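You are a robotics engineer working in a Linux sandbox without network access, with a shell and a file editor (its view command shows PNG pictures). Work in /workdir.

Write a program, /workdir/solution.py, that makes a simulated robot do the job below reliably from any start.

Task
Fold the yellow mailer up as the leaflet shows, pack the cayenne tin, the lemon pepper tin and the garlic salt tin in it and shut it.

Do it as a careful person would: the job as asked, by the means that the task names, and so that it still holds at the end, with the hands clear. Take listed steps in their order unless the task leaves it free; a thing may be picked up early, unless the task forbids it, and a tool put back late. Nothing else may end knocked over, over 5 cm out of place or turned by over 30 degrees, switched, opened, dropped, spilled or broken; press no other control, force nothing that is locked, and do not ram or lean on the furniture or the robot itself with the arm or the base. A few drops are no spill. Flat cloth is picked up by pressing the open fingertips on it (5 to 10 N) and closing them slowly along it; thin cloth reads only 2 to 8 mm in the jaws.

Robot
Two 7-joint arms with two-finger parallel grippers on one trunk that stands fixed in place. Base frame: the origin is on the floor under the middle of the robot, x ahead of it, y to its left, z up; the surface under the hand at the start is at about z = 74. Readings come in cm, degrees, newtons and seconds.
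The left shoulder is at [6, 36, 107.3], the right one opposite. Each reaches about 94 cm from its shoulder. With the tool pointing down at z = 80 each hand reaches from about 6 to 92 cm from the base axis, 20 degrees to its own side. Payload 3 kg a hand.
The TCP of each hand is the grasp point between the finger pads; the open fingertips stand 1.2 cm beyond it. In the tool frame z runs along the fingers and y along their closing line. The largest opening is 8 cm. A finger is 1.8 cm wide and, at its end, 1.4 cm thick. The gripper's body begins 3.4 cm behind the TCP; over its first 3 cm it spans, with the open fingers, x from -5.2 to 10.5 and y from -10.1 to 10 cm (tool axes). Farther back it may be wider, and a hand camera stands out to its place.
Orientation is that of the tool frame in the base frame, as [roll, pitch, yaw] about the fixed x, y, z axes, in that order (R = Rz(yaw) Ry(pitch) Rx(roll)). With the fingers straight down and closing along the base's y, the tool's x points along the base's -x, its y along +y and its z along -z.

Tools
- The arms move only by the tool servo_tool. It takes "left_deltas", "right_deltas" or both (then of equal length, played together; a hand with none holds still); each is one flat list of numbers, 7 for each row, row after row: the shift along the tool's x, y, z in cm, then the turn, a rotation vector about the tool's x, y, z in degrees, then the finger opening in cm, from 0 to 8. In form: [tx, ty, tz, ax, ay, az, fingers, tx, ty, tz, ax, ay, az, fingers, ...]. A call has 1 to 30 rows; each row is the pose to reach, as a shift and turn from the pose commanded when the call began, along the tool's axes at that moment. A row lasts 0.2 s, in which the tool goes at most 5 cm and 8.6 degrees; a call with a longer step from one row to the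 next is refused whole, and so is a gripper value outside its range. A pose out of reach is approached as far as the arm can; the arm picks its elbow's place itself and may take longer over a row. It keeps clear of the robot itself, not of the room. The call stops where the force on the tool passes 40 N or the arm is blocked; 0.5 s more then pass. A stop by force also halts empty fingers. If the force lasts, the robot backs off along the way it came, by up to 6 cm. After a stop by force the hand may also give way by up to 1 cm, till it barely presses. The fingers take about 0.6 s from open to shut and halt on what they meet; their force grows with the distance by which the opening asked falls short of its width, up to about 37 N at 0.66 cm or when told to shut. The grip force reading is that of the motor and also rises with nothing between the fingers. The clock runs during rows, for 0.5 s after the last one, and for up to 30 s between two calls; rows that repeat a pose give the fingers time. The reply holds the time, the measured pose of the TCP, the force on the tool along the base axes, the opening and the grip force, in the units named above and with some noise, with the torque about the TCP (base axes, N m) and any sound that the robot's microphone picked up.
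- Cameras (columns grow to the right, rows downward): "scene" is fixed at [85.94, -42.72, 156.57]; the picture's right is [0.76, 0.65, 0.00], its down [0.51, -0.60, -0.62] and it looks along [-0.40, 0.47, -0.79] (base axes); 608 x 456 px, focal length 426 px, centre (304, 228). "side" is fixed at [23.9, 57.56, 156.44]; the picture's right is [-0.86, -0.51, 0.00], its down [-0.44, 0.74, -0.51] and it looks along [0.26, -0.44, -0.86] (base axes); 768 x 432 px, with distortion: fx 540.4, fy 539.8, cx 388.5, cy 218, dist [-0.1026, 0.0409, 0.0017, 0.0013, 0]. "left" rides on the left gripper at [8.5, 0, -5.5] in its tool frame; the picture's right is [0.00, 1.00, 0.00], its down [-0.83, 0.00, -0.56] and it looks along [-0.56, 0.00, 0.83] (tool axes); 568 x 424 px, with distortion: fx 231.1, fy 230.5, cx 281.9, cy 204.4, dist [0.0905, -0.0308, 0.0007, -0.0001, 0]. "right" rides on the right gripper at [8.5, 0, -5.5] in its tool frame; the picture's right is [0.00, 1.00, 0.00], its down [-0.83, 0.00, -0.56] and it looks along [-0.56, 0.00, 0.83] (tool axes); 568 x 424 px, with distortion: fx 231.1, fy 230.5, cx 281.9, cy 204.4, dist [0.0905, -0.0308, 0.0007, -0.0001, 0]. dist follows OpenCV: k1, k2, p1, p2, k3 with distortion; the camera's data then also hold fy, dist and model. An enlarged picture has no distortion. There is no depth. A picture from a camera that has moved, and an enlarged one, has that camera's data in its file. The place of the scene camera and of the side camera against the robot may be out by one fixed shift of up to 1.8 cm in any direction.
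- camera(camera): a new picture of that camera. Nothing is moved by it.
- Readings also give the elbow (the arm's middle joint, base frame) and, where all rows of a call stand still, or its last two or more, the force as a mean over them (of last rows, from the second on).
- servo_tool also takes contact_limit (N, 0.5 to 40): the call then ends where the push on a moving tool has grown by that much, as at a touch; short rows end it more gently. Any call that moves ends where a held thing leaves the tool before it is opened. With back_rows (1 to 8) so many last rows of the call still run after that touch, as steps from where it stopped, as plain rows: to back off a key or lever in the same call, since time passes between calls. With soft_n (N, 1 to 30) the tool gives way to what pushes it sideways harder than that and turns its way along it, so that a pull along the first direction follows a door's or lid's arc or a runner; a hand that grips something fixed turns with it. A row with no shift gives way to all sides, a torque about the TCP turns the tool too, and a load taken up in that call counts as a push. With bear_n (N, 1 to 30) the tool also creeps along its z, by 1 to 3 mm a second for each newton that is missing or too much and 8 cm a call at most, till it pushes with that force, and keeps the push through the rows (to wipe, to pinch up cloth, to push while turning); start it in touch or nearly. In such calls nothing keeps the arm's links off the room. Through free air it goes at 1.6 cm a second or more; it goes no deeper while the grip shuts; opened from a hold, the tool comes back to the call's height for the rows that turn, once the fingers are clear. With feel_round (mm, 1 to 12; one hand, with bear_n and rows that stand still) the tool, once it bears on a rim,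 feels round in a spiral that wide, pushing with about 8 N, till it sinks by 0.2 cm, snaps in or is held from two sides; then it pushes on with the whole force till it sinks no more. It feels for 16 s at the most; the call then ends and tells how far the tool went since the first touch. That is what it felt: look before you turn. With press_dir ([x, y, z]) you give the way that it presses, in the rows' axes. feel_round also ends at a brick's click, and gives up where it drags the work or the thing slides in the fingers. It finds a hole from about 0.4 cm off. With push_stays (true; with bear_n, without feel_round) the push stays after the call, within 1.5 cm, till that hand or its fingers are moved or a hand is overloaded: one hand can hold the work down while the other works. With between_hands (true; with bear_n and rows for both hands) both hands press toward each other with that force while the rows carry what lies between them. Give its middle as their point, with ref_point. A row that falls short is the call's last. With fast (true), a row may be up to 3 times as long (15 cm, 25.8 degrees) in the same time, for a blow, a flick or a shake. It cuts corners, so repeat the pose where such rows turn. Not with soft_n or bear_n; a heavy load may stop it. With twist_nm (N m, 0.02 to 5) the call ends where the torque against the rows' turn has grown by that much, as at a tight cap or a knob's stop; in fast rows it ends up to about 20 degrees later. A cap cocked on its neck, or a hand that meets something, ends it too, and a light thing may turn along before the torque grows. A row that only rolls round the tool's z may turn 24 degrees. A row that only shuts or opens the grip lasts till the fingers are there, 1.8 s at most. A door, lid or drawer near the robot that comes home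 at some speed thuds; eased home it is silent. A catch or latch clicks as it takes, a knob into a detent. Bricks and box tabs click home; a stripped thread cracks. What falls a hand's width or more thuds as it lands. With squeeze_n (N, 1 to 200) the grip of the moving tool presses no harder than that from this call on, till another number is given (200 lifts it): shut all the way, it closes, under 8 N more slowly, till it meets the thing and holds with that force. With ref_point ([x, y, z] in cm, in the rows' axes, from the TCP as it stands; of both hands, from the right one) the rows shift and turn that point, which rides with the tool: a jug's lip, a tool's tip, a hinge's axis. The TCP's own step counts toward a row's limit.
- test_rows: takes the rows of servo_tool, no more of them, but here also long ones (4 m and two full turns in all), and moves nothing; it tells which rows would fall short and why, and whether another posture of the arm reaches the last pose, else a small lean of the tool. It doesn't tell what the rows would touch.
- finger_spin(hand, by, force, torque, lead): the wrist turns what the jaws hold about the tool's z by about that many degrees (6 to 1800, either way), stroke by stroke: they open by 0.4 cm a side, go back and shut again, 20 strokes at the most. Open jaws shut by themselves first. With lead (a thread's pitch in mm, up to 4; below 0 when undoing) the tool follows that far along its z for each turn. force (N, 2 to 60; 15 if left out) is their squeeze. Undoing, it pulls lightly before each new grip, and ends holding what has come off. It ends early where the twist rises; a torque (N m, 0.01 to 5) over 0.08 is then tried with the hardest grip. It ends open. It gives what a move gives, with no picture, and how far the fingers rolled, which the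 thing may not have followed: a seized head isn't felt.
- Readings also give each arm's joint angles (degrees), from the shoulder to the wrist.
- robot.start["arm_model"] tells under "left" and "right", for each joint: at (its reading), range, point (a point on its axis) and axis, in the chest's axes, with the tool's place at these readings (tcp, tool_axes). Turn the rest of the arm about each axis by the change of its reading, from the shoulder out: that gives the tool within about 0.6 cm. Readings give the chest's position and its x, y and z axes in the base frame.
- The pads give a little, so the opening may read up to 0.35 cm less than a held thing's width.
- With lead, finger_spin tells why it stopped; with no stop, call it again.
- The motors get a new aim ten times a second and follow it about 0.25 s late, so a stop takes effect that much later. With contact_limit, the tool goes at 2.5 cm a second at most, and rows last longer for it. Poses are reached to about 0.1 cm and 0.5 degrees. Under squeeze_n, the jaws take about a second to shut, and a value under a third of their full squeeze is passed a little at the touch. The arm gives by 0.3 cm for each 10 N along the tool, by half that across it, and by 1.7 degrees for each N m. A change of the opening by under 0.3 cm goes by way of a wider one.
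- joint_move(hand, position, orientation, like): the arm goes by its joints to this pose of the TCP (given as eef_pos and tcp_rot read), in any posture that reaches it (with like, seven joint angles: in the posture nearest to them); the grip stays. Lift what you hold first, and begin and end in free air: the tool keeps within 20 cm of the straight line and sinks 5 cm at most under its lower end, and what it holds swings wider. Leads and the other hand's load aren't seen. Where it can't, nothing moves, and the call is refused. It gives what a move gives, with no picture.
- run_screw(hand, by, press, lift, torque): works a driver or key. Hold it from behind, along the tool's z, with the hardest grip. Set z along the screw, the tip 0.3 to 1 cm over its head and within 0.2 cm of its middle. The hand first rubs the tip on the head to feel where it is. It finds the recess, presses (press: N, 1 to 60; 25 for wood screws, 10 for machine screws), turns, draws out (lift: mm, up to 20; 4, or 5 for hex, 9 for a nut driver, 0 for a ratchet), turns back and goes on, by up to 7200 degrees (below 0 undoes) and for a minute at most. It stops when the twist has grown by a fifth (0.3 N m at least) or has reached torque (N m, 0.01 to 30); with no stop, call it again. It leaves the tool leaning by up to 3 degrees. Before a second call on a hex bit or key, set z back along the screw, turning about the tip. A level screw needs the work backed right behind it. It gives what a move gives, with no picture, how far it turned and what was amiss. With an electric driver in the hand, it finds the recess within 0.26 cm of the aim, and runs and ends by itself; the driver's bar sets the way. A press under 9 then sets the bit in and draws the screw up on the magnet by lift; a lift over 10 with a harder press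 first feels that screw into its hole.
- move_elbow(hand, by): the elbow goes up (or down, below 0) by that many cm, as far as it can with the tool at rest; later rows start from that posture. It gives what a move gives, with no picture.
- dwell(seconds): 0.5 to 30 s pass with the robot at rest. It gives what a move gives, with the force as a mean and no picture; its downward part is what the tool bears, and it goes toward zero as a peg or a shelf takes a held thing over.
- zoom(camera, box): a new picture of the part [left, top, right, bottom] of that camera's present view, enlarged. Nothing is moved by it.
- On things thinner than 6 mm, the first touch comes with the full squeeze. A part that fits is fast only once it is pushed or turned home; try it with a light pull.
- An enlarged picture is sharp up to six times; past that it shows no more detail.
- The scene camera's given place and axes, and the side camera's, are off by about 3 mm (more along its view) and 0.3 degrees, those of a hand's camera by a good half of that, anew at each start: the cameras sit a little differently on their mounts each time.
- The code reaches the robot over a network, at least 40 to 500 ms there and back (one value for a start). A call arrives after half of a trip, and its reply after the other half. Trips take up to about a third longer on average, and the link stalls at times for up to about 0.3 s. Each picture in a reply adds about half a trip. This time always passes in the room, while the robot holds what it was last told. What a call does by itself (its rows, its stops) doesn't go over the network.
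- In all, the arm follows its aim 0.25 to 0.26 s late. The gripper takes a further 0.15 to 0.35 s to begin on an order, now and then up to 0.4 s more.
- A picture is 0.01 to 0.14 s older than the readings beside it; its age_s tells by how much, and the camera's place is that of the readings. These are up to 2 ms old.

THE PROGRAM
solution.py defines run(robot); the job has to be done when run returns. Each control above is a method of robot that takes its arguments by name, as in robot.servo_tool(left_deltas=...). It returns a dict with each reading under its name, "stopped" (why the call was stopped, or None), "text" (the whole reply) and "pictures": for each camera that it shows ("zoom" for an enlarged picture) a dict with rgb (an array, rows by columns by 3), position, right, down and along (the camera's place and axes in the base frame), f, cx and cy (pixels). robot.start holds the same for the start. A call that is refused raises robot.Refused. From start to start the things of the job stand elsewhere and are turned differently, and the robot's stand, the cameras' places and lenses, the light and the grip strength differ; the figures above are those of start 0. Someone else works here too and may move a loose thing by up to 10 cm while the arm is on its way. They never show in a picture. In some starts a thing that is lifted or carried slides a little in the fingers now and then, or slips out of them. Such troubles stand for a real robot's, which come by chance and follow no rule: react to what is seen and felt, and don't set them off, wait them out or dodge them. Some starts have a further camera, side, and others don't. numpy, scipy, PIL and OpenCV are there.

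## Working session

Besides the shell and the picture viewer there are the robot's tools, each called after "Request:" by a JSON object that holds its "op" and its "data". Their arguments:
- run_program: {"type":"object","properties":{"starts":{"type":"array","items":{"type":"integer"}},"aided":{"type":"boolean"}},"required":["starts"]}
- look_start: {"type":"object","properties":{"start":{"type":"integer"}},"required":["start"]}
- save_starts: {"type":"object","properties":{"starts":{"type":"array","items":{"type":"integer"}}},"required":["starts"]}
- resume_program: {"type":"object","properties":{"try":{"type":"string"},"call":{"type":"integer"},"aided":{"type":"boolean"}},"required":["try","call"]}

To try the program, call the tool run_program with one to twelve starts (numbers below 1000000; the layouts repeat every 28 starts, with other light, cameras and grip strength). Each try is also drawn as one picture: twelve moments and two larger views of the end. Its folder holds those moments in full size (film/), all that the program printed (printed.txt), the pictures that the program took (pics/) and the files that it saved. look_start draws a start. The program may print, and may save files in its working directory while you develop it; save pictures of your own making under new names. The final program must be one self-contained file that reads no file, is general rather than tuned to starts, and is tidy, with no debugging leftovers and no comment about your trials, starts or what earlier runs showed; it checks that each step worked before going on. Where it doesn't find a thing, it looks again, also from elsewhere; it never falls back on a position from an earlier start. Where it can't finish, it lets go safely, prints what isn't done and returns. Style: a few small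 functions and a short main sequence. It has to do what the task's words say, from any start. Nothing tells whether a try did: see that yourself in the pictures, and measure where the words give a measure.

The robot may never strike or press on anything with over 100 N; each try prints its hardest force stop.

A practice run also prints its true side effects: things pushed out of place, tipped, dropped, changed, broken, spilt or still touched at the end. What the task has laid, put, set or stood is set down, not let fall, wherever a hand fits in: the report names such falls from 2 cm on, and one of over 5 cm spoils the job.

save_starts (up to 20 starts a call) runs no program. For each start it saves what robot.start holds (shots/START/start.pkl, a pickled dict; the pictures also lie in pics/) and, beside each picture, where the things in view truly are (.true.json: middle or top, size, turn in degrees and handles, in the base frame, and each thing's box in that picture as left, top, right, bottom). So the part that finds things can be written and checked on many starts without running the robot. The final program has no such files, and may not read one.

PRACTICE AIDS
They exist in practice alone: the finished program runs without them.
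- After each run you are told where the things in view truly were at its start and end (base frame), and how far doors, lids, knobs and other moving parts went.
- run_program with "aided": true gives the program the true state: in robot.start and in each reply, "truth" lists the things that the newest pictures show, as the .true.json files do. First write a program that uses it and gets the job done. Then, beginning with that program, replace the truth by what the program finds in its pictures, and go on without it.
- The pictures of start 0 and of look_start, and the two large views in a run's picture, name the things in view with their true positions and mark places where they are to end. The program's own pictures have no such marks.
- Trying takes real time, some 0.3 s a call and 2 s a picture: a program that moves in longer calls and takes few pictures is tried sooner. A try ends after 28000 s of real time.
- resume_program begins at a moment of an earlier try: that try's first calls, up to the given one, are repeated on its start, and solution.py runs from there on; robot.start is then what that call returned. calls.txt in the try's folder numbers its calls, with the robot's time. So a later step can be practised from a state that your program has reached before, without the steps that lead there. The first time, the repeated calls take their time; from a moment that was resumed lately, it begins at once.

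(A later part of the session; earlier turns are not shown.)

```bash
cd /workdir; grep "SEAT" runs/105_start{34,41,6}/log.txt | cut -c1-160; cat src/6_pack.py src/7_main.py
```

```text
runs/105_start34/log.txt:[236] SEAT pick_tin red [-0.    0.05 -0.03] 0 
runs/105_start34/log.txt:[253] SEAT pick_tin red [-0.17 -0.03 -0.61] 0 
runs/105_start34/log.txt:[258] SEAT stow_tin red [-0.11  0.03 -0.62] 0 diff 0.05
runs/105_start34/log.txt:[279] SEAT pick_tin red [-0.16 -0.01 -0.52] 0 
runs/105_start34/log.txt:[284] SEAT stow_tin red [-0.12 -0.01 -0.56] 0 diff 0.07
runs/105_start34/log.txt:[302] SEAT pick_tin green [-0.17  0.02 -0.49] 0 
runs/105_start34/log.txt:[319] SEAT pick_tin green [-0.11 -0.03 -0.52] 0 
runs/105_start34/log.txt:[324] SEAT stow_tin green [-0.15 -0.03 -0.58] 0 diff 0.05
runs/105_start34/log.txt:[342] SEAT pick_tin blue [-0.33  0.02 -0.58] 0 
runs/105_start34/log.txt:[348] SEAT stow_tin blue [-0.32  0.02 -0.59] 0 diff 0.07
runs/105_start41/log.txt:[208] SEAT pick_tin red [-0.   -0.03 -0.43] 0 
runs/105_start41/log.txt:[213] SEAT stow_tin red [-0.03 -0.01 -0.48] 0 diff 0.08
runs/105_start41/log.txt:[243] SEAT pick_tin green [-0.1   0.04 -0.48] 0 
runs/105_start41/log.txt:[248] SEAT stow_tin green [-0.05 -0.01 -0.48] 0 diff 0.07
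runs/105_start41/log.txt:[265] SEAT pick_tin blue [-0.22  0.01 -0.45] 0 
runs/105_start41/log.txt:[279] SEAT pick_tin blue [-0.09 -0.02 -0.56] 0 
runs/105_start41/log.txt:[285] SEAT stow_tin blue [-0.06 -0.   -0.63] 0 diff 0.11
runs/105_start6/log.txt:[215] SEAT pick_tin red [0.08 0.02 0.1 ] 0 
runs/105_start6/log.txt:[232] SEAT pick_tin red [-0.14  0.05 -0.38] 0 
runs/105_start6/log.txt:[237] SEAT stow_tin red [-0.12 -0.02 -0.45] 0 diff 0.07
runs/105_start6/log.txt:[255] SEAT pick_tin green [-0.18 -0.01 -0.31] 0 
runs/105_start6/log.txt:[272] SEAT pick_tin green [-0.01 -0.   -0.51] 0 
runs/105_start6/log.txt:[277] SEAT stow_tin green [-0.    0.   -0.47] 0 diff 0.10
runs/105_start6/log.txt:[295] SEAT pick_tin blue [-0.13  0.03 -0.43] 0 
runs/105_start6/log.txt:[301] SEAT stow_tin blue [-0.18  0.05 -0.5 ] 0 diff 0.06
# ---------------------------------------------------------------- packing

CARRY = 4.3


def tin_edges(height):
    return flat_edges((3.9, 2.45), (-3.9, 2.45), (-3.9, -2.45), (3.9, -2.45), (3.9, 2.45), height=height)


def spot_tin(rig, site, colour):
    """The rough pose of the tin of this colour, seen from high up; None if it is not seen."""
    points = grid((site.edge + 1, 96), (-50, site.side + 20), 2)
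    rig.right.go(to((*rig.right.tip[:2], max(rig.right.tip[2], 18))))
    for place in ((44, -20, 28), (42, 2, 30), (58, -20, 28), (68, -18, 28), (66, -28, 28)):
        rig.right.stand_square(place)
        view = rig.right.view(colour)
        share = cv2.blur(np.maximum(view.at(placed(ROOM, points)), 0), (13, 13))
        if share.max() > 0.2:
            x, y, _ = points.reshape(-1, 3)[share.argmax()]
            return search(view, tin_edges(2), vec(x, y, 0), 2.5, 90, 0.5)
    return None


def facing_robot(tin):
    """The same tin pose, with its x axis pointing where the right hand's camera has room."""
    return vec(*tin[:2], wrap(2 * (tin[2] + 150)) / 2 - 150)


def reaching(tin):
    """Tool axes over the tin, and by how much they must lean to the shoulder for the arm to reach it."""
    shoulder = seen_from(tin, SHOULDER[RIGHT])
    for lean in range(0, 31, 3):
        axes = tilted(hand(180 * (lean > 12 and shoulder[0] > 0)), heading(shoulder * [1, 0.15, 0]), lean)
        if np.linalg.norm(Z - 22 * axes[:, 2] - shoulder) < 78.5:
            break
    return axes, lean


def sight_tin(arm, tin, colour):
    """The tin's pose from close above, and the height of what it lies on; None if it is not there."""
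    for _ in range(3):
        tin = facing_robot(tin)
        axes, _ = reaching(tin)
        arm.go(to(-12 * axes[:, 2], axes, 7), frame=tin)
        view = arm.view(colour)
        floor = 0.8 * (view.for_colour('teal').at(placed(tin, grid((-5, 5.1), (-4, 4.1), 0.8))).max(0).mean() > 0.3)
        before, tin = tin, locate(view, tin_edges(floor + 1.6), tin, reach=8, turn=90, least=4)
        if tin is None:
            return None
        if np.hypot(*(tin - before)[:2]) < 1.5:
            break
    return facing_robot(tin), floor


def seat_of(arm, colour):
    """How the held tin sits in the fingers: a map of its lid's colour in the tool's frame."""
    tip, axes = arm.measured()
    return arm.view(colour).at(tip + grid((-5, 5.1), (-3, 3.1), -1.3) @ axes.T)


def pick_tin(arm, tin, colour):
    """Take the tin by its long sides and lift it a little. Returns its seat, or None if it is not held."""
    sighting = sight_tin(arm, tin, colour)
    if sighting is None:
        return None
    tin, floor = sighting
    axes, lean = reaching(tin)
    arm.go(to((0, 0, 5), axes), frame=tin)
    if not arm.go(to((0, 0, floor + 0.35 + lean / 70)), frame=tin, step=0.5, contact_limit=5):
        arm.shift(0.3 * Z)
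    if not 4.4 < arm.grip(0) < 5.3:
        return None
    seat = seat_of(arm, colour)
    return seat if arm.go(to((0, 0, CARRY)), frame=tin, carrying=True) and arm.width > 4.4 else None


def set_aside(arm, site):
    """Set the held tin down where the upright hand can take it, clear of the box."""
    if arm.go(to((25, -3, CARRY)), to((25, -3, 2.8)), frame=site.lid_away(0), carrying=True):
        arm.shift(-2.3 * Z, step=0.3, contact_limit=5)


def watch_box(rig):
    """Look at the open box from its left, out of the right hand's way."""
    rig.left.go(to((-24, -7, 19), hand(-150, 10), 8))
    return look(rig.left, BOX)


def keep_box_at(rig, goal):
    watch_box(rig)
    if apart(rig.pose, goal) > 3.5:
        fetch_box(rig, goal)
        let_go(rig.right)
        watch_box(rig)


def lower_tin(arm, tip, slot):
    """Lower the held tin, shifting it a little where it catches; tell whether it may be let go."""
    for nudge in (0, 0.3, -0.3, 0):
        arm.go(to(tip + [nudge - 0.3 * slot, 0, 2]), to(tip + nudge * X), step=0.5, contact_limit=6)
        if arm.tip[2] < tip[2] + 0.25:
            break
    return arm.tip[2] < tip[2] + 1.2 or arm.width < 4.4


def stow_tin(rig, site, slot, colour, seat):
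    """Carry the held tin low to the box and set it down in its slot; or aside, if it slides or catches."""
    arm = rig.right
    if not arm.go(to((22, 0.4, CARRY), hand(-90)), carrying=True):
        return False
    watch_box(rig)
    if np.abs(seat_of(arm, colour) - seat).mean() < 0.3:
        axes, tip = tilted(hand(-90), 90 + 90 * slot, 19 * abs(slot)), vec(5.2 * slot, 0.4, 1.95 if slot else 2.15)
        outside, above = to((17, 0.4, 9.5), hand(-90)), to((4.2 * slot, 0.4, 9.5), axes)
        if not arm.go(to((20, 0.4, CARRY)), outside, above, to(tip + [-0.3 * slot, 0, 4]), step=3.5, carrying=True):
            return False
        if lower_tin(arm, tip, slot):
            arm.grip(5.4)
            arm.go(to(arm.aimed[0] + [-0.6 * slot, 0, 1.5]), above, step=1.5)
            return True
        if not arm.go(above, outside, step=3.5, carrying=True):
            return False
    set_aside(arm, site)
    return False


def in_box(rig, colour, count):
    """Look down into the box: does it show this tin's colour, or else `count` tins, whichever way up?"""
    rig.right.go(to((2, 1, 14), hand(-90, -8), 7))
    view, floor = rig.right.view(), placed(rig.pose, grid((-8.5, 8.6), (-4.5, 4.6), 1.9))
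    coloured, covered = (view.for_colour(colour).at(floor) > 0.3).sum() / 4, (view.at(floor) < -0.3).sum() / 4
    return coloured > 3 or covered > 38 * (count - 0.6)


def pack_tin(rig, site, count, name, colour, slot):
    arm = rig.right
    for _ in range(14):
        keep_box_at(rig, site.lid_away(0))
        tin = spot_tin(rig, site, colour)
        if tin is None:
            if in_box(rig, colour, count):
                return
            raise Failed(f'the {name} tin is not to be seen')
        u, v, _ = np.abs(seen_from(rig.pose, placed(tin, (0, 0, 0))))
        inside = u < 9 and v < 5
        too_close = u < 20.5 and v < 15 and not inside
        if too_close:
            keep_box_at(rig, site.lid_away(10))
        seat = None if inside else pick_tin(arm, tin, colour)
        if seat is not None:
            if too_close or arm.aim[1][2, 2] > -cos(2):
                set_aside(arm, site)
            else:
                inside = stow_tin(rig, site, slot, colour, seat)
        if inside and in_box(rig, colour, count):
            return
        arm.grip(7)
        arm.go(to((*arm.tip[:2], max(arm.tip[2], 14))))
    raise Failed(f'the {name} tin could not be packed')


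# ---------------------------------------------------------------- shutting

def lid_point(angle, along):
    """A point on the lid's outside, with the lid `angle` up from shut."""
    return BACK_CREASE + 5.91 * ray(Y, 89) + along * ray(-Y, angle) + 0.14 * ray(-Y, angle + 90)


def hold_down(rig):
    """Lay both fingertips, nearly level, on the right wall's rim, out of the lid's way, and press."""
    arm, axes = rig.right, hand(180, -82)
    rim = vec(9.5, -0.3, 6.2) + 0.9 * axes[:, 0]
    arm.go(to((18, -0.3, 18), hand(-90), 6.5), to((17, -0.3, 15), tilted(hand(-135), 0, 41)))
    for _ in range(4):
        arm.go(to(rim + [5, 0, 4], axes))
        watch_box(rig)
        arm.go(to(rim + 2 * Z))
        if watch_box(rig) < 0.6:
            arm.go(to(rim + 0.4 * Z))
            arm.press(22)
            if watch_box(rig) < 0.8:
                return
    raise Failed('the box could not be held down')


def swing_lid(arm):
    """Push the lid forward from behind, then turn the hand so that it can open along the lid."""
    def behind(angle, axes, along, u=-3, gap=0):
        normal = ray(-Y, angle + 90)
        return to(lid_point(angle, along) + gap * normal + corner(axes, normal) + u * X, axes, 0)

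    axes = hand(-90, -14)
    start = behind(128, axes, 9.6, gap=1.5)[0] + Y
    arm.go(to((-20, 0, 27)), to((-8, 8, 27), axes, 0), to(start + 10 * Z), to(start))
    arm.go(*[behind(angle, axes, 9) for angle in (120, 105, 90, 70, 55, 42)], step=0.8)
    arm.go(*[behind(42, tilted(hand(camera), 90, lean), along, u) for camera, lean, along, u in (
        (-90, 30, 8.2, -3), (-90, 42, 7.4, -3), (-135, 42, 7, -1.5), (-180, 42, 7, 1))], step=0.8, turn=7)


def tuck_in(arm):
    """With one finger on the lid, bend the tuck flap under with the other and press the lid home."""
    def on_top(angle, along, lean, opening):
        across = ray(Y, lean)
        back = opening / 2 + 0.7 - 0.7 * np.clip((angle + lean) / 10, -1, 1)
        return to(lid_point(angle, along) - back * across + X, tilted(hand(180), -90, lean), opening)

    def astride(angle, bend, down, along):
        flap = (lid_point(angle, 9.96) - 0.14 * ray(-Y, angle + 90) + down * ray(-Y, angle - bend)
                + 0.14 * ray(-Y, angle - bend + 90))
        span = lid_point(angle, along) - flap
        return on_top(angle, along, heading(span[1:]), np.linalg.norm(span))

    arm.go(*[on_top(42, 6.5, -44, opening) for opening in (1.5, 3, 4.5, 6, 6.6)], step=0.5)
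    for place in ((42, 45, 3.8, 6.5), (42, 60, 3.7, 6.4), (42, 75, 3.6, 6.2), (41, 90, 3.4, 5.9),
                  (40, 102, 3.3, 5.6), (37, 110, 3.2, 5.2), (31, 110, 3.1, 4.6), (26, 108, 2.7, 4.5),
                  (21, 104, 2.1, 4.5), (16, 99, 1.6, 4.5)):
        arm.go(astride(*place), step=0.3, turn=4)
    for angle, along in ((14, 4.7), (6, 5), (0, 5), (-4, 5)):
        arm.go(on_top(angle, along, 0, 6.9), step=0.3)
    arm.shift(4 * Z, step=0.5)


def is_shut(rig):
    rig.left.go(to((-12, 0, 20)))
    rig.right.shift(vec(3, 0, 5), step=1)
    rig.right.go(to((18, -2, 16), tilted(hand(-135), 0, 41)), to((24, -4, 20), hand(-90)))
    rig.dwell(3)
    watch_box(rig)
    far_corner = [[lid_point(angle, along) + u * X for along in (8.5, 9, 9.5) for u in (7.8, 8.3)]
                  for angle in range(9, 130, 4)]
    return rig.left.view().at(placed(rig.pose, far_corner)).mean(1).max() < 0.3


def shut_lid(rig, site):
    keep_box_at(rig, site.lid_away(0))
    for _ in range(4):
        hold_down(rig)
        try:
            swing_lid(rig.left)
            tuck_in(rig.left)
        except Failed:
            rig.left.back_out(6)
        if is_shut(rig):
            return
    raise Failed('the lid would not stay shut')


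# ---------------------------------------------------------------- the job

TINS = (('cayenne', 'red', RIGHT), ('lemon pepper', 'green', LEFT), ('garlic salt', 'blue', 0))


def stand_clear(rig):
    """Set down a tin that is still held, open both hands and lift them straight up."""
    for arm in rig.arms.values():
        try:
            if arm.width > arm.aim[2] + 4:
                arm.go(to((*arm.tip[:2], 0.8)), step=0.5, contact_limit=5)
            arm.grip(min(arm.width + 2.5, 8), squeeze_n=200)
            arm.go(to((*arm.tip[:2], max(arm.tip[2], 25))), step=2)
        except (Failed, rig.robot.Refused) as error:
            print(f'The {arm.name} hand could not be drawn back: {error}.')


def run(robot):
    rig = Rig(robot)
    undone = ['fold the mailer'] + [f'pack the {name} tin' for name, _, _ in TINS] + ['shut the lid']
    try:
        site = Site(rig)
        fold_mailer(rig, site)
        undone.pop(0)
        for count, tin in enumerate(TINS, 1):
            pack_tin(rig, site, count, *tin)
            undone.pop(0)
        shut_lid(rig, site)
        print('The mailer is folded, packed and shut.')
    except (Failed, robot.Refused) as error:
        print(f'Stopped: {error}. Not done: {", ".join(undone)}.')
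        stand_clear(rig)
```

```bash
cd /workdir; cat src/1_base.py src/2_arm.py src/3_see.py
```

```text
"""Fold the yellow mailer, pack the three tins in it and shut it.

Lengths are in cm and angles in degrees. Most places are given in the mailer's own frame: the
origin is on the table under the middle of its floor, u runs to its right, v towards its lid.
"""
import re
from contextlib import suppress

import cv2
import numpy as np
from scipy.optimize import least_squares
from scipy.spatial.transform import Rotation

X, Y, Z = np.eye(3)
LEFT, RIGHT = -1, 1
NAME = {LEFT: 'left', RIGHT: 'right'}
SHOULDER = {LEFT: np.array([6, 36, 107.3]), RIGHT: np.array([6, -36, 107.3])}
TABLE = 74.0
TIP = 1.2
ROOM = (0, 0, 0)
DOWN = np.diag([1.0, -1.0, -1.0])
BACK_CREASE = np.array([0, 5.15, 0.14])


class Failed(Exception):
    """A step did not work."""


# ---------------------------------------------------------------- geometry

def vec(*parts):
    return np.array(parts, float)


def cos(angle):
    return np.cos(np.radians(angle))


def sin(angle):
    return np.sin(np.radians(angle))


def wrap(angle):
    return (angle + 180) % 360 - 180


def heading(direction):
    return np.degrees(np.arctan2(direction[1], direction[0]))


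def ray(outward, elevation):
    """The level direction `outward`, raised by `elevation`."""
    return cos(elevation) * outward + sin(elevation) * Z


def turned(axis, angle):
    return Rotation.from_rotvec(np.radians(angle) * axis).as_matrix()


def tilted(axes, toward, angle):
    return turned(vec(-sin(toward), cos(toward), 0), angle) @ axes


def hand(camera, lean=0):
    """Tool axes with the fingers down and the camera at that heading, leaning to the camera."""
    return tilted(turned(Z, camera) @ DOWN, camera, lean)


def twist_and_swing(axes):
    """Split tool axes into the camera's heading and the lean as a rotation vector."""
    axis = np.cross(-Z, axes[:, 2])
    size = np.linalg.norm(axis)
    swing = axis * np.arctan2(size, -axes[2, 2]) / max(size, 1e-9)
    return heading(Rotation.from_rotvec(-swing).apply(axes[:, 0])), swing


def placed(pose, points):
    """Points of a thing that stands on the table at pose (x, y, yaw), in the base frame."""
    return np.asarray(points, float) @ turned(Z, pose[2]).T + [pose[0], pose[1], TABLE]


def seen_from(pose, points):
    return (np.asarray(points, float) - [pose[0], pose[1], TABLE]) @ turned(Z, pose[2])


def grid(xs, ys, height):
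    x, y = np.meshgrid(np.arange(*xs, 0.5), np.arange(*ys, 0.5))
    return np.stack([x, y, 0 * x + height], -1)


def apart(pose, other):
    """About how far the mailer's walls move from one pose to the other."""
    return np.hypot(*(pose - other)[:2]) + abs(wrap(pose[2] - other[2])) / 5


def corner(axes, normal):
    """From the shut fingertips' corner that meets a face with this normal to their middle."""
    return sum(np.clip(4 * axes[:, i] @ normal, -1, 1) * half * axes[:, i]
               for i, half in ((0, 0.9), (1, 1.4)))


# ---------------------------------------------------------------- arms

def to(tip=None, axes=None, opening=None):
    """A waypoint for the middle of the fingertips; what is left out stays as it is."""
    return tip, axes, opening


class Arm:
    """One arm. `aim` is its commanded (fingertips, tool axes, opening) in the base frame."""

    def __init__(self, rig, side):
        self.rig, self.side, self.name = rig, side, NAME[side]
        self.fix = np.zeros(6)
        self.push = None
        self.aim = (*self.measured(), float(np.clip(self.width, 0, 8)))
        self.doubt = 0.2

    def read(self, what):
        return np.array(self.rig.reply[f'{self.name}_{what}'], float)

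    def measured(self):
        axes = Rotation.from_euler('xyz', self.read('tcp_rot'), degrees=True).as_matrix()
        return self.read('eef_pos') + TIP * axes[:, 2], axes

    @property
    def width(self):
        return float(self.read('grip_width'))

    @property
    def tip(self):
        return seen_from(self.rig.pose, self.measured()[0])

    @property
    def force(self):
        return self.read('force') @ turned(Z, self.rig.pose[2])

    @property
    def aimed(self):
        """The commanded fingertips and axes in the mailer's frame."""
        return seen_from(self.rig.pose, self.aim[0]), turned(Z, -self.rig.pose[2]) @ self.aim[1]

    def resync(self, doubt, loaded=False):
        """Take the aim from the readings; under a load the arm has given way from it."""
        tip, axes = self.measured()
        give = axes @ (self.read('force') @ axes * [0.015, 0.015, 0.03])
        self.aim, self.doubt = (tip - loaded * give, axes, self.aim[2]), doubt

    def settle(self, scatter):
        """In free air, blend the readings into the aim, as far as their scatter and its doubt allow."""
        tip, axes = self.measured()
        if np.linalg.norm(self.read('force')) < 1.5 and tip[2] > TABLE + 0.8:
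            share = self.doubt / (self.doubt + scatter)
            self.doubt *= 1 - share
            error = Rotation.from_matrix(axes @ self.aim[1].T).as_rotvec()
            self.aim = (self.aim[0] + share * (tip - self.aim[0]),
                        Rotation.from_rotvec(share * error).as_matrix() @ self.aim[1], self.aim[2])

    def in_room(self, path, frame):
        goals = [self.aim]
        for tip, axes, opening in path:
            goals.append((goals[-1][0] if tip is None else placed(frame, tip),
                          goals[-1][1] if axes is None else turned(Z, frame[2]) @ axes,
                          goals[-1][2] if opening is None else opening))
        return goals[1:]

    def twist_by(self, start, end, tip):
        """The turn from one camera heading to another that keeps the wrist off its stops."""
        change = wrap(end - start)
        if abs(change) < 50:
            return change
        now, axes = self.measured()
        ahead = (wrap(start - twist_and_swing(axes)[0])
                 - heading(tip - SHOULDER[self.side]) + heading(now - SHOULDER[self.side]))
        wrist = self.read('joint angles')[6]
        return min((change, change - 360, change + 360),
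                   key=lambda turn: abs(wrist - self.side * (ahead + turn) + 45))

    def leg(self, start, goal, step, turn):
        """How many rows it takes from `start` to `goal`, and the aim at each share of the way."""
        (twist, swing), (end_twist, end_swing) = twist_and_swing(start[1]), twist_and_swing(goal[1])
        shift, change, lean = goal[0] - start[0], self.twist_by(twist, end_twist, goal[0]), end_swing - swing
        rows = max(np.linalg.norm(shift) / step, (np.degrees(np.linalg.norm(lean)) + abs(change)) / turn)
        return rows, lambda share: (
            start[0] + share * shift,
            Rotation.from_rotvec(swing + share * lean).as_matrix() @ hand(twist + share * change), goal[2])

    def deltas(self, rows):
        tip, axes, _ = self.aim
        return [float(number) for row_tip, row_axes, opening in rows for number in (
            *(row_tip - TIP * row_axes[:, 2] - tip + TIP * axes[:, 2]) @ axes,
            *Rotation.from_matrix(axes.T @ row_axes).as_rotvec(degrees=True), opening)]

    def go(self, *path, **options):
        return self.rig.move({self: path}, **options)

    def shift(self, by, **options):
        return self.go(to(self.aimed[0] + by), **options)

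    def back_out(self, distance, **options):
        self.shift(-distance * self.aimed[1][:, 2], step=2, **options)

    def grip(self, opening, **options):
        self.go(to(opening=opening), hold=4, **options)
        return self.width

    def press(self, newtons):
        """Press straight down, and keep on pressing while the other hand works."""
        for _ in range(4):
            if self.go(to(), hold=7, bear_n=newtons, push_stays=True, press_dir=(-self.aim[1][2]).tolist()):
                self.push = newtons
                return
        raise Failed(f'the {self.name} hand could not hold the mailer down')

    def mind_elbow(self):
        """Draw the elbow up and in if it has swung out to the side, where a wall may be."""
        tip, axes = self.measured()
        wrist, elbow = tip - 22 * axes[:, 2] - SHOULDER[self.side], self.read('elbow') - SHOULDER[self.side]
        outward = self.side * sin(heading(wrist) - heading(elbow)) * np.hypot(*elbow[:2])
        if outward > 4 and self.side * elbow[1] < 10:
            self.rig.reply = self.rig.robot.move_elbow(hand=self.name, by=15)

    def stand_square(self, tip):
        """Go by the joints to this place over the table, fingers down, with the arm untwisted."""
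        place = placed(ROOM, tip) + TIP * Z
        toward = float(heading(place - SHOULDER[self.side]))
        for _ in range(2):
            try:
                self.rig.reply = self.rig.robot.joint_move(
                    hand=self.name, position=place.tolist(), orientation=[180, 0, 180],
                    like=[toward, -15, 0, 145, 0, 55, toward])
                return self.resync(2)
            except self.rig.robot.Refused:
                self.go(to(tip, hand(180)), frame=ROOM)
                self.rig.reply = self.rig.robot.move_elbow(hand=self.name, by=15)

    def view(self, colour='yellow'):
        """A new picture from this hand, with its own fingers blanked out."""
        tip, axes = self.measured()
        finger = np.array([(x, self.width / 2 + y, z) for x in (-1.2, 1.1)
                           for y, z in ((-0.1, 0.1), (1.6, 0.1), (0, -5.5), (3.5, -5.5))])
        picture = self.rig.robot.camera(camera=self.name)['pictures'][self.name]
        return View(picture, self.fix, colour, [tip + finger * [1, side, 1] @ axes.T for side in NAME])


class Rig:
    """Both arms, the last readings, and the mailer's pose (x, y, yaw) as last seen."""

    def __init__(self, robot):
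        self.robot, self.reply, self.pose = robot, robot.start, vec(*ROOM)
        self.clicks = 0
        self.arms = {side: Arm(self, side) for side in NAME}
        self.left, self.right = self.arms.values()

    def dwell(self, seconds):
        self.reply = self.robot.dwell(seconds=seconds)

    def move(self, paths, step=4.0, turn=8.0, hold=0, frame=None, carrying=False, **options):
        """Play the arms' paths together, at most `step` cm and `turn` degrees to a row.

        Returns False if a touch or jolt ended a move by feel, or if a carried thing was lost.
        """
        frame = self.pose if frame is None else frame
        goals = {arm: arm.in_room(list(path) + [to()] * hold, frame) for arm, path in paths.items()}
        for arm in paths:
            arm.push = None
        for _ in range(5):
            rows = rows_through(goals, step, turn)
            stop, played = self.play(rows, step, options)
            if not stop:
                return True
            lost, overloaded = 'held thing left' in stop, 'passed its limit' in stop
            holders = [arm for arm in self.arms.values() if arm.push and overloaded]
            jolted = any(f'({arm.name} hand)' in self.reply['text'] for arm in holders)
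            for arm in holders:
                arm.press(arm.push)
            feeling = 'bear_n' in options or 'contact_limit' in options
            if 'as much as was asked' in stop or lost and carrying or feeling and (lost or overloaded):
                return False
            if not lost and not jolted:
                break
            goals = {arm: rows[arm][played:] for arm in rows}
        raise Failed(f'a move was stopped: {stop}')

    def play(self, rows, step, options):
        """Send the rows; the right arm's long ones go a few at a time, with an eye on its elbow.

        Returns why they were stopped, if they were, and how many were played.
        """
        wary = self.right in rows and step >= 4 and 'bear_n' not in options
        count, size = len(next(iter(rows.values()))), 6 if wary else 30
        for first in range(0, count, size):
            if wary:
                self.right.mind_elbow()
            batch = {arm: rows[arm][first:first + size] for arm in rows}
            self.reply = self.robot.servo_tool(
                **{f'{arm.name}_deltas': arm.deltas(batch[arm]) for arm in batch}, **options)
            text = self.reply['text']
            self.clicks += 'click' in text
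            for arm in batch:
                arm.aim = batch[arm][-1]
            short = max(map(float, re.findall(r'short by ([\d.]+) cm', text)), default=0)
            if self.reply['stopped'] or short > 0.8:
                for arm in self.arms.values():
                    arm.resync(0.5)
                row = re.search(r'stopped in row (\d+)', text)
                return self.reply['stopped'] or 'out of reach', first + max(int(row[1]) - 2 if row else 0, 0)
            for arm in batch:
                if 'bear_n' in options or 'short by' in text:
                    arm.resync(5, loaded='push_stays' not in options)
                else:
                    arm.settle(1 + step)
        return None, count


def rows_through(goals, step, turn):
    """Rows for each arm that lead through its goals, with the arms in step."""
    rows = {arm: [arm.aim] for arm in goals}
    for together in zip(*goals.values()):
        legs = {arm: arm.leg(rows[arm][-1], goal, step, turn) for arm, goal in zip(goals, together)}
        count = max(1, *(int(np.ceil(needed - 1e-6)) for needed, _ in legs.values()))
        for arm, (_, aim_at) in legs.items():
            rows[arm] += [aim_at((i + 1) / count) for i in range(count)]
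    return {arm: rows[arm][1:] for arm in rows}


# ---------------------------------------------------------------- pictures

COLOURS = {
    'yellow': lambda r, g, b: 0.53 * np.minimum(g, r) - b,
    'red': lambda r, g, b: 0.6 * r - np.maximum(g, b),
    'green': lambda r, g, b: 0.84 * g - np.maximum(r, b),
    'blue': lambda r, g, b: 0.8 * b - np.maximum(r, g),
    'teal': lambda r, g, b: 0.8 * np.minimum(g, b) - r,
    'pale': lambda r, g, b: b - 0.8 * np.maximum(r, g),
    'wood': lambda r, g, b: np.minimum(0.88 * g - b, g - 0.68 * r) - 3,
}


class View:
    """One picture, looked at for one colour; `fix` corrects how the camera sits on its mount."""

    def __init__(self, picture, fix, colour, hidden=()):
        self.picture, self.fix, self.hidden = picture, fix, hidden
        channels = cv2.split(cv2.GaussianBlur(picture['rgb'].astype(np.float32), (0, 0), 0.8) + 4)
        self.contrast = COLOURS[colour](*channels)
        self.likeness = np.clip(10 * self.contrast / np.max(channels, 0), -1, 1)
        for corners in hidden:
            cv2.fillConvexPoly(self.likeness, cv2.convexHull(self.pixels(corners).astype(np.int32)), 0)

    def for_colour(self, colour):
        return View(self.picture, self.fix, colour, self.hidden)

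    def camera(self):
        axes = np.array([self.picture[name] for name in ('right', 'down', 'along')]).T
        return (self.picture['position'] + axes @ self.fix[:3],
                axes @ Rotation.from_rotvec(self.fix[3:], degrees=True).as_matrix())

    def pixels(self, points):
        place, axes = self.camera()
        x, y, depth = np.moveaxis((points - place) @ axes, -1, 0)
        x, y = (np.clip(c / np.maximum(depth, 0.1), -2, 2) for c in (x, y))
        k1, k2, p1, p2, k3 = self.picture.get('dist', np.zeros(5))
        r2 = x * x + y * y
        gain = 1 + np.polyval([k3, k2, k1, 0], np.minimum(r2, 2.5))
        x, y = (x * gain + 2 * p1 * x * y + p2 * (r2 + 2 * x * x),
                y * gain + 2 * p2 * x * y + p1 * (r2 + 2 * y * y))
        c = self.picture
        return np.stack([c['cx'] + c['f'] * x, c['cy'] + c.get('fy', c['f']) * y], -1) - 0.5

    def at(self, points):
        """How like the colour the picture is at a table of points, from -1 to 1."""
        return sample(self.likeness, self.pixels(points))


def sample(image, pixels):
    """The image's values at a table of pixel places; zero outside it."""
    return cv2.remap(image, pixels.astype(np.float32), None, cv2.INTER_LINEAR)


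def edges(*lines):
    """Samples (point, direction, way inward) along lines given as (from, to, way inward)."""
    rows = []
    for start, end, inward in lines:
        start, end, inward = vec(*start), vec(*end), vec(*inward)
        length = np.linalg.norm(end - start)
        count = int(length / 0.5)
        rows += [(start + (end - start) * (i + 0.5) / count, (end - start) / length,
                  inward / np.linalg.norm(inward)) for i in range(count)]
    return np.array(rows)


def flat_edges(*corners, height=0.14):
    """Level edges through corners that are given anticlockwise."""
    return edges(*[((*a, height), (*b, height), (a[1] - b[1], b[0] - a[0], 0))
                   for a, b in zip(corners, corners[1:])])


def on_side(side, samples):
    return samples * [side, 1, 1]


def both_sides(*samples):
    return np.concatenate([on_side(side, s) for side in NAME for s in samples])


def search(view, model, guess, reach, turn, spacing):
    """The pose on a grid round `guess` at which the model's edges best frame the colour."""
    points, _, inward = np.moveaxis(model[::max(1, len(model) // 120)], 1, 0)
    steps = np.arange(-reach, reach + 0.01, spacing)
    shifts = np.stack(np.meshgrid(steps, steps, [0]), -1).reshape(-1, 1, 3)
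    best = (-np.inf, guess)
    for yaw in guess[2] + np.arange(-turn, turn + 0.01, 4 * spacing):
        inner, outer = (view.at(placed((*guess[:2], yaw), points + way * inward) + shifts)
                        for way in (spacing + 0.2, -spacing - 0.2))
        score = (inner - outer).mean(1)
        k = score.argmax()
        if score[k] > best[0]:
            best = (score[k], vec(*guess[:2] + shifts[k, 0, :2], yaw))
    return best[1]


def match(view, model, pose, reach):
    """Find the colour's rim near each model sample: (points, pixels, pixel normals per cm)."""
    points, along, inward = np.moveaxis(model, 1, 0)
    at, ahead, inner = (view.pixels(placed(pose, points + 0.1 * way)) for way in (0, along, inward))
    normal = (ahead - at) @ [[0, 1], [-1, 0]]
    normal /= np.linalg.norm(normal, axis=1, keepdims=True) + 1e-9
    normal *= np.sign(((at - inner) * normal).sum(1, keepdims=True))
    scale = view.picture['f'] / np.linalg.norm(placed(pose, points) - view.camera()[0], axis=1)
    steps = np.arange(-24, 24.01, 0.25)
    lines = at[:, None] + steps[:, None] * normal[:, None]
    likeness, contrast = sample(view.likeness, lines), sample(view.contrast, lines)
    fall = np.roll(contrast, 4, 1) - np.roll(contrast, -4, 1)
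    rim = (np.roll(likeness, 12, 1) > 0.3) & (np.roll(likeness, -12, 1) < -0.3)
    fall *= rim & (np.abs(steps) < np.minimum(reach * scale + 1, 20)[:, None])
    found = fall.max(1) > 4
    pixels = at + steps[fall.argmax(1), None] * normal
    return points[found], pixels[found], (normal / scale[:, None])[found]


def misses(view, pose, points, pixels, normals):
    return ((view.pixels(placed(pose, points)) - pixels) * normals).sum(1)


def refine(view, model, pose):
    """The best pose near this one, and how many samples hold it in its weakest direction."""
    for reach in (0.8, 0.5, 0.3):
        matches = match(view, model, pose, reach)
        if len(matches[0]) < 12:
            return pose, 0
        fit = least_squares(lambda p: misses(view, p, *matches), pose, loss='cauchy', f_scale=reach / 4)
        pose = fit.x
    good = [part[np.abs(fit.fun) < 0.15] for part in matches]
    radius = min(np.hypot(*model[:, 0, :2].T).mean(), 10)
    slopes = np.array([misses(view, pose + nudge, *good) - misses(view, pose, *good)
                       for nudge in np.diag([0.1, 0.1, 6 / radius])]) * 10
    return pose, np.linalg.eigvalsh(slopes @ slopes.T)[0]


def locate(view, model, guess, reach=12, turn=32, least=6):
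    """The model's pose in this view, or None if it is not seen well enough."""
    pose, firmness = refine(view, model, guess)
    if firmness < 3 * least:
        rough = search(view, model, guess, reach, turn, 1 if reach < 15 else 2)
        other = refine(view, model, search(view, model, rough, 2, 6, 0.5))
        pose, firmness = max((pose, firmness), other, key=lambda fit: fit[1])
    return vec(*pose[:2], wrap(pose[2])) if firmness >= least else None


SIDE_WALL = np.concatenate([flat_edges((14.5, -5.25), (15.7, -5.25)), flat_edges((15.7, 5.25), (14.5, 5.25)),
                            flat_edges((16.5, -4.85), (22.15, -4.6), (22.15, -1.1)),
                            flat_edges((22.15, 1.1), (22.15, 4.6), (16.5, 4.85))])
FRONT_WALL = np.concatenate([flat_edges((1.3, -11.05), (9.5, -11.05)),
                             flat_edges((9.6, -10.8), (11.8, -10.7), (14.25, -9.25), (14.25, -5.6))])
LID = np.concatenate([flat_edges((14.25, 5.6), (14.25, 9.25), (11.8, 10.7)),
                      flat_edges((10.5, 12), (12.3, 13.5), (13.7, 15.3), (13.7, 18.6), (8.72, 20.4)),
                      flat_edges((8.3, 21.1), (8.3, 24.3)), flat_edges((6.3, 26.3), (0, 26.3))])
BLANK = both_sides(SIDE_WALL, FRONT_WALL, LID)
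FRONT_FOOT = edges(((0, -5.27, 0.05), (9.5, -5.27, 0.05), (0, 1, 1)))
HEM = edges(((9.94, -5.2, 0.05), (9.94, 5.2, 0.05), (-1, 0, 1)), ((9.85, -5.2, 6.02), (9.85, 5.2, 6.02), (-1, 0, -1)),
            ((9.96, -5.25, 0.3), (9.96, -5.25, 6), (-1, 1, 0)), ((9.96, 5.25, 0.3), (9.96, 5.25, 6), (-1, -1, 0)))
BACK_UP = both_sides(SIDE_WALL, FRONT_WALL)
BOTH_UP = both_sides(SIDE_WALL, FRONT_FOOT)
ONE_HEM = np.concatenate([both_sides(FRONT_FOOT), on_side(LEFT, HEM), on_side(RIGHT, SIDE_WALL)])
BOX = both_sides(FRONT_FOOT, HEM)
LEAFLET = flat_edges((0, 20.5), (0, -20.5))
FRONT_NOTCH = np.array([(14.25, -5.2), (1, 0), (0, -1)])
BACK_NOTCHES = np.array([[(14.25, 5.2), (1, 0), (0, 1)], [(8.3, 20.55), (1, 0), (0.34, 0.94)]])
NOTCH_PAIRS = [(FRONT_NOTCH * [side, 1], notch * [-side, 1])[::order]
               for notch in BACK_NOTCHES for side in NAME for order in (1, -1)]
```

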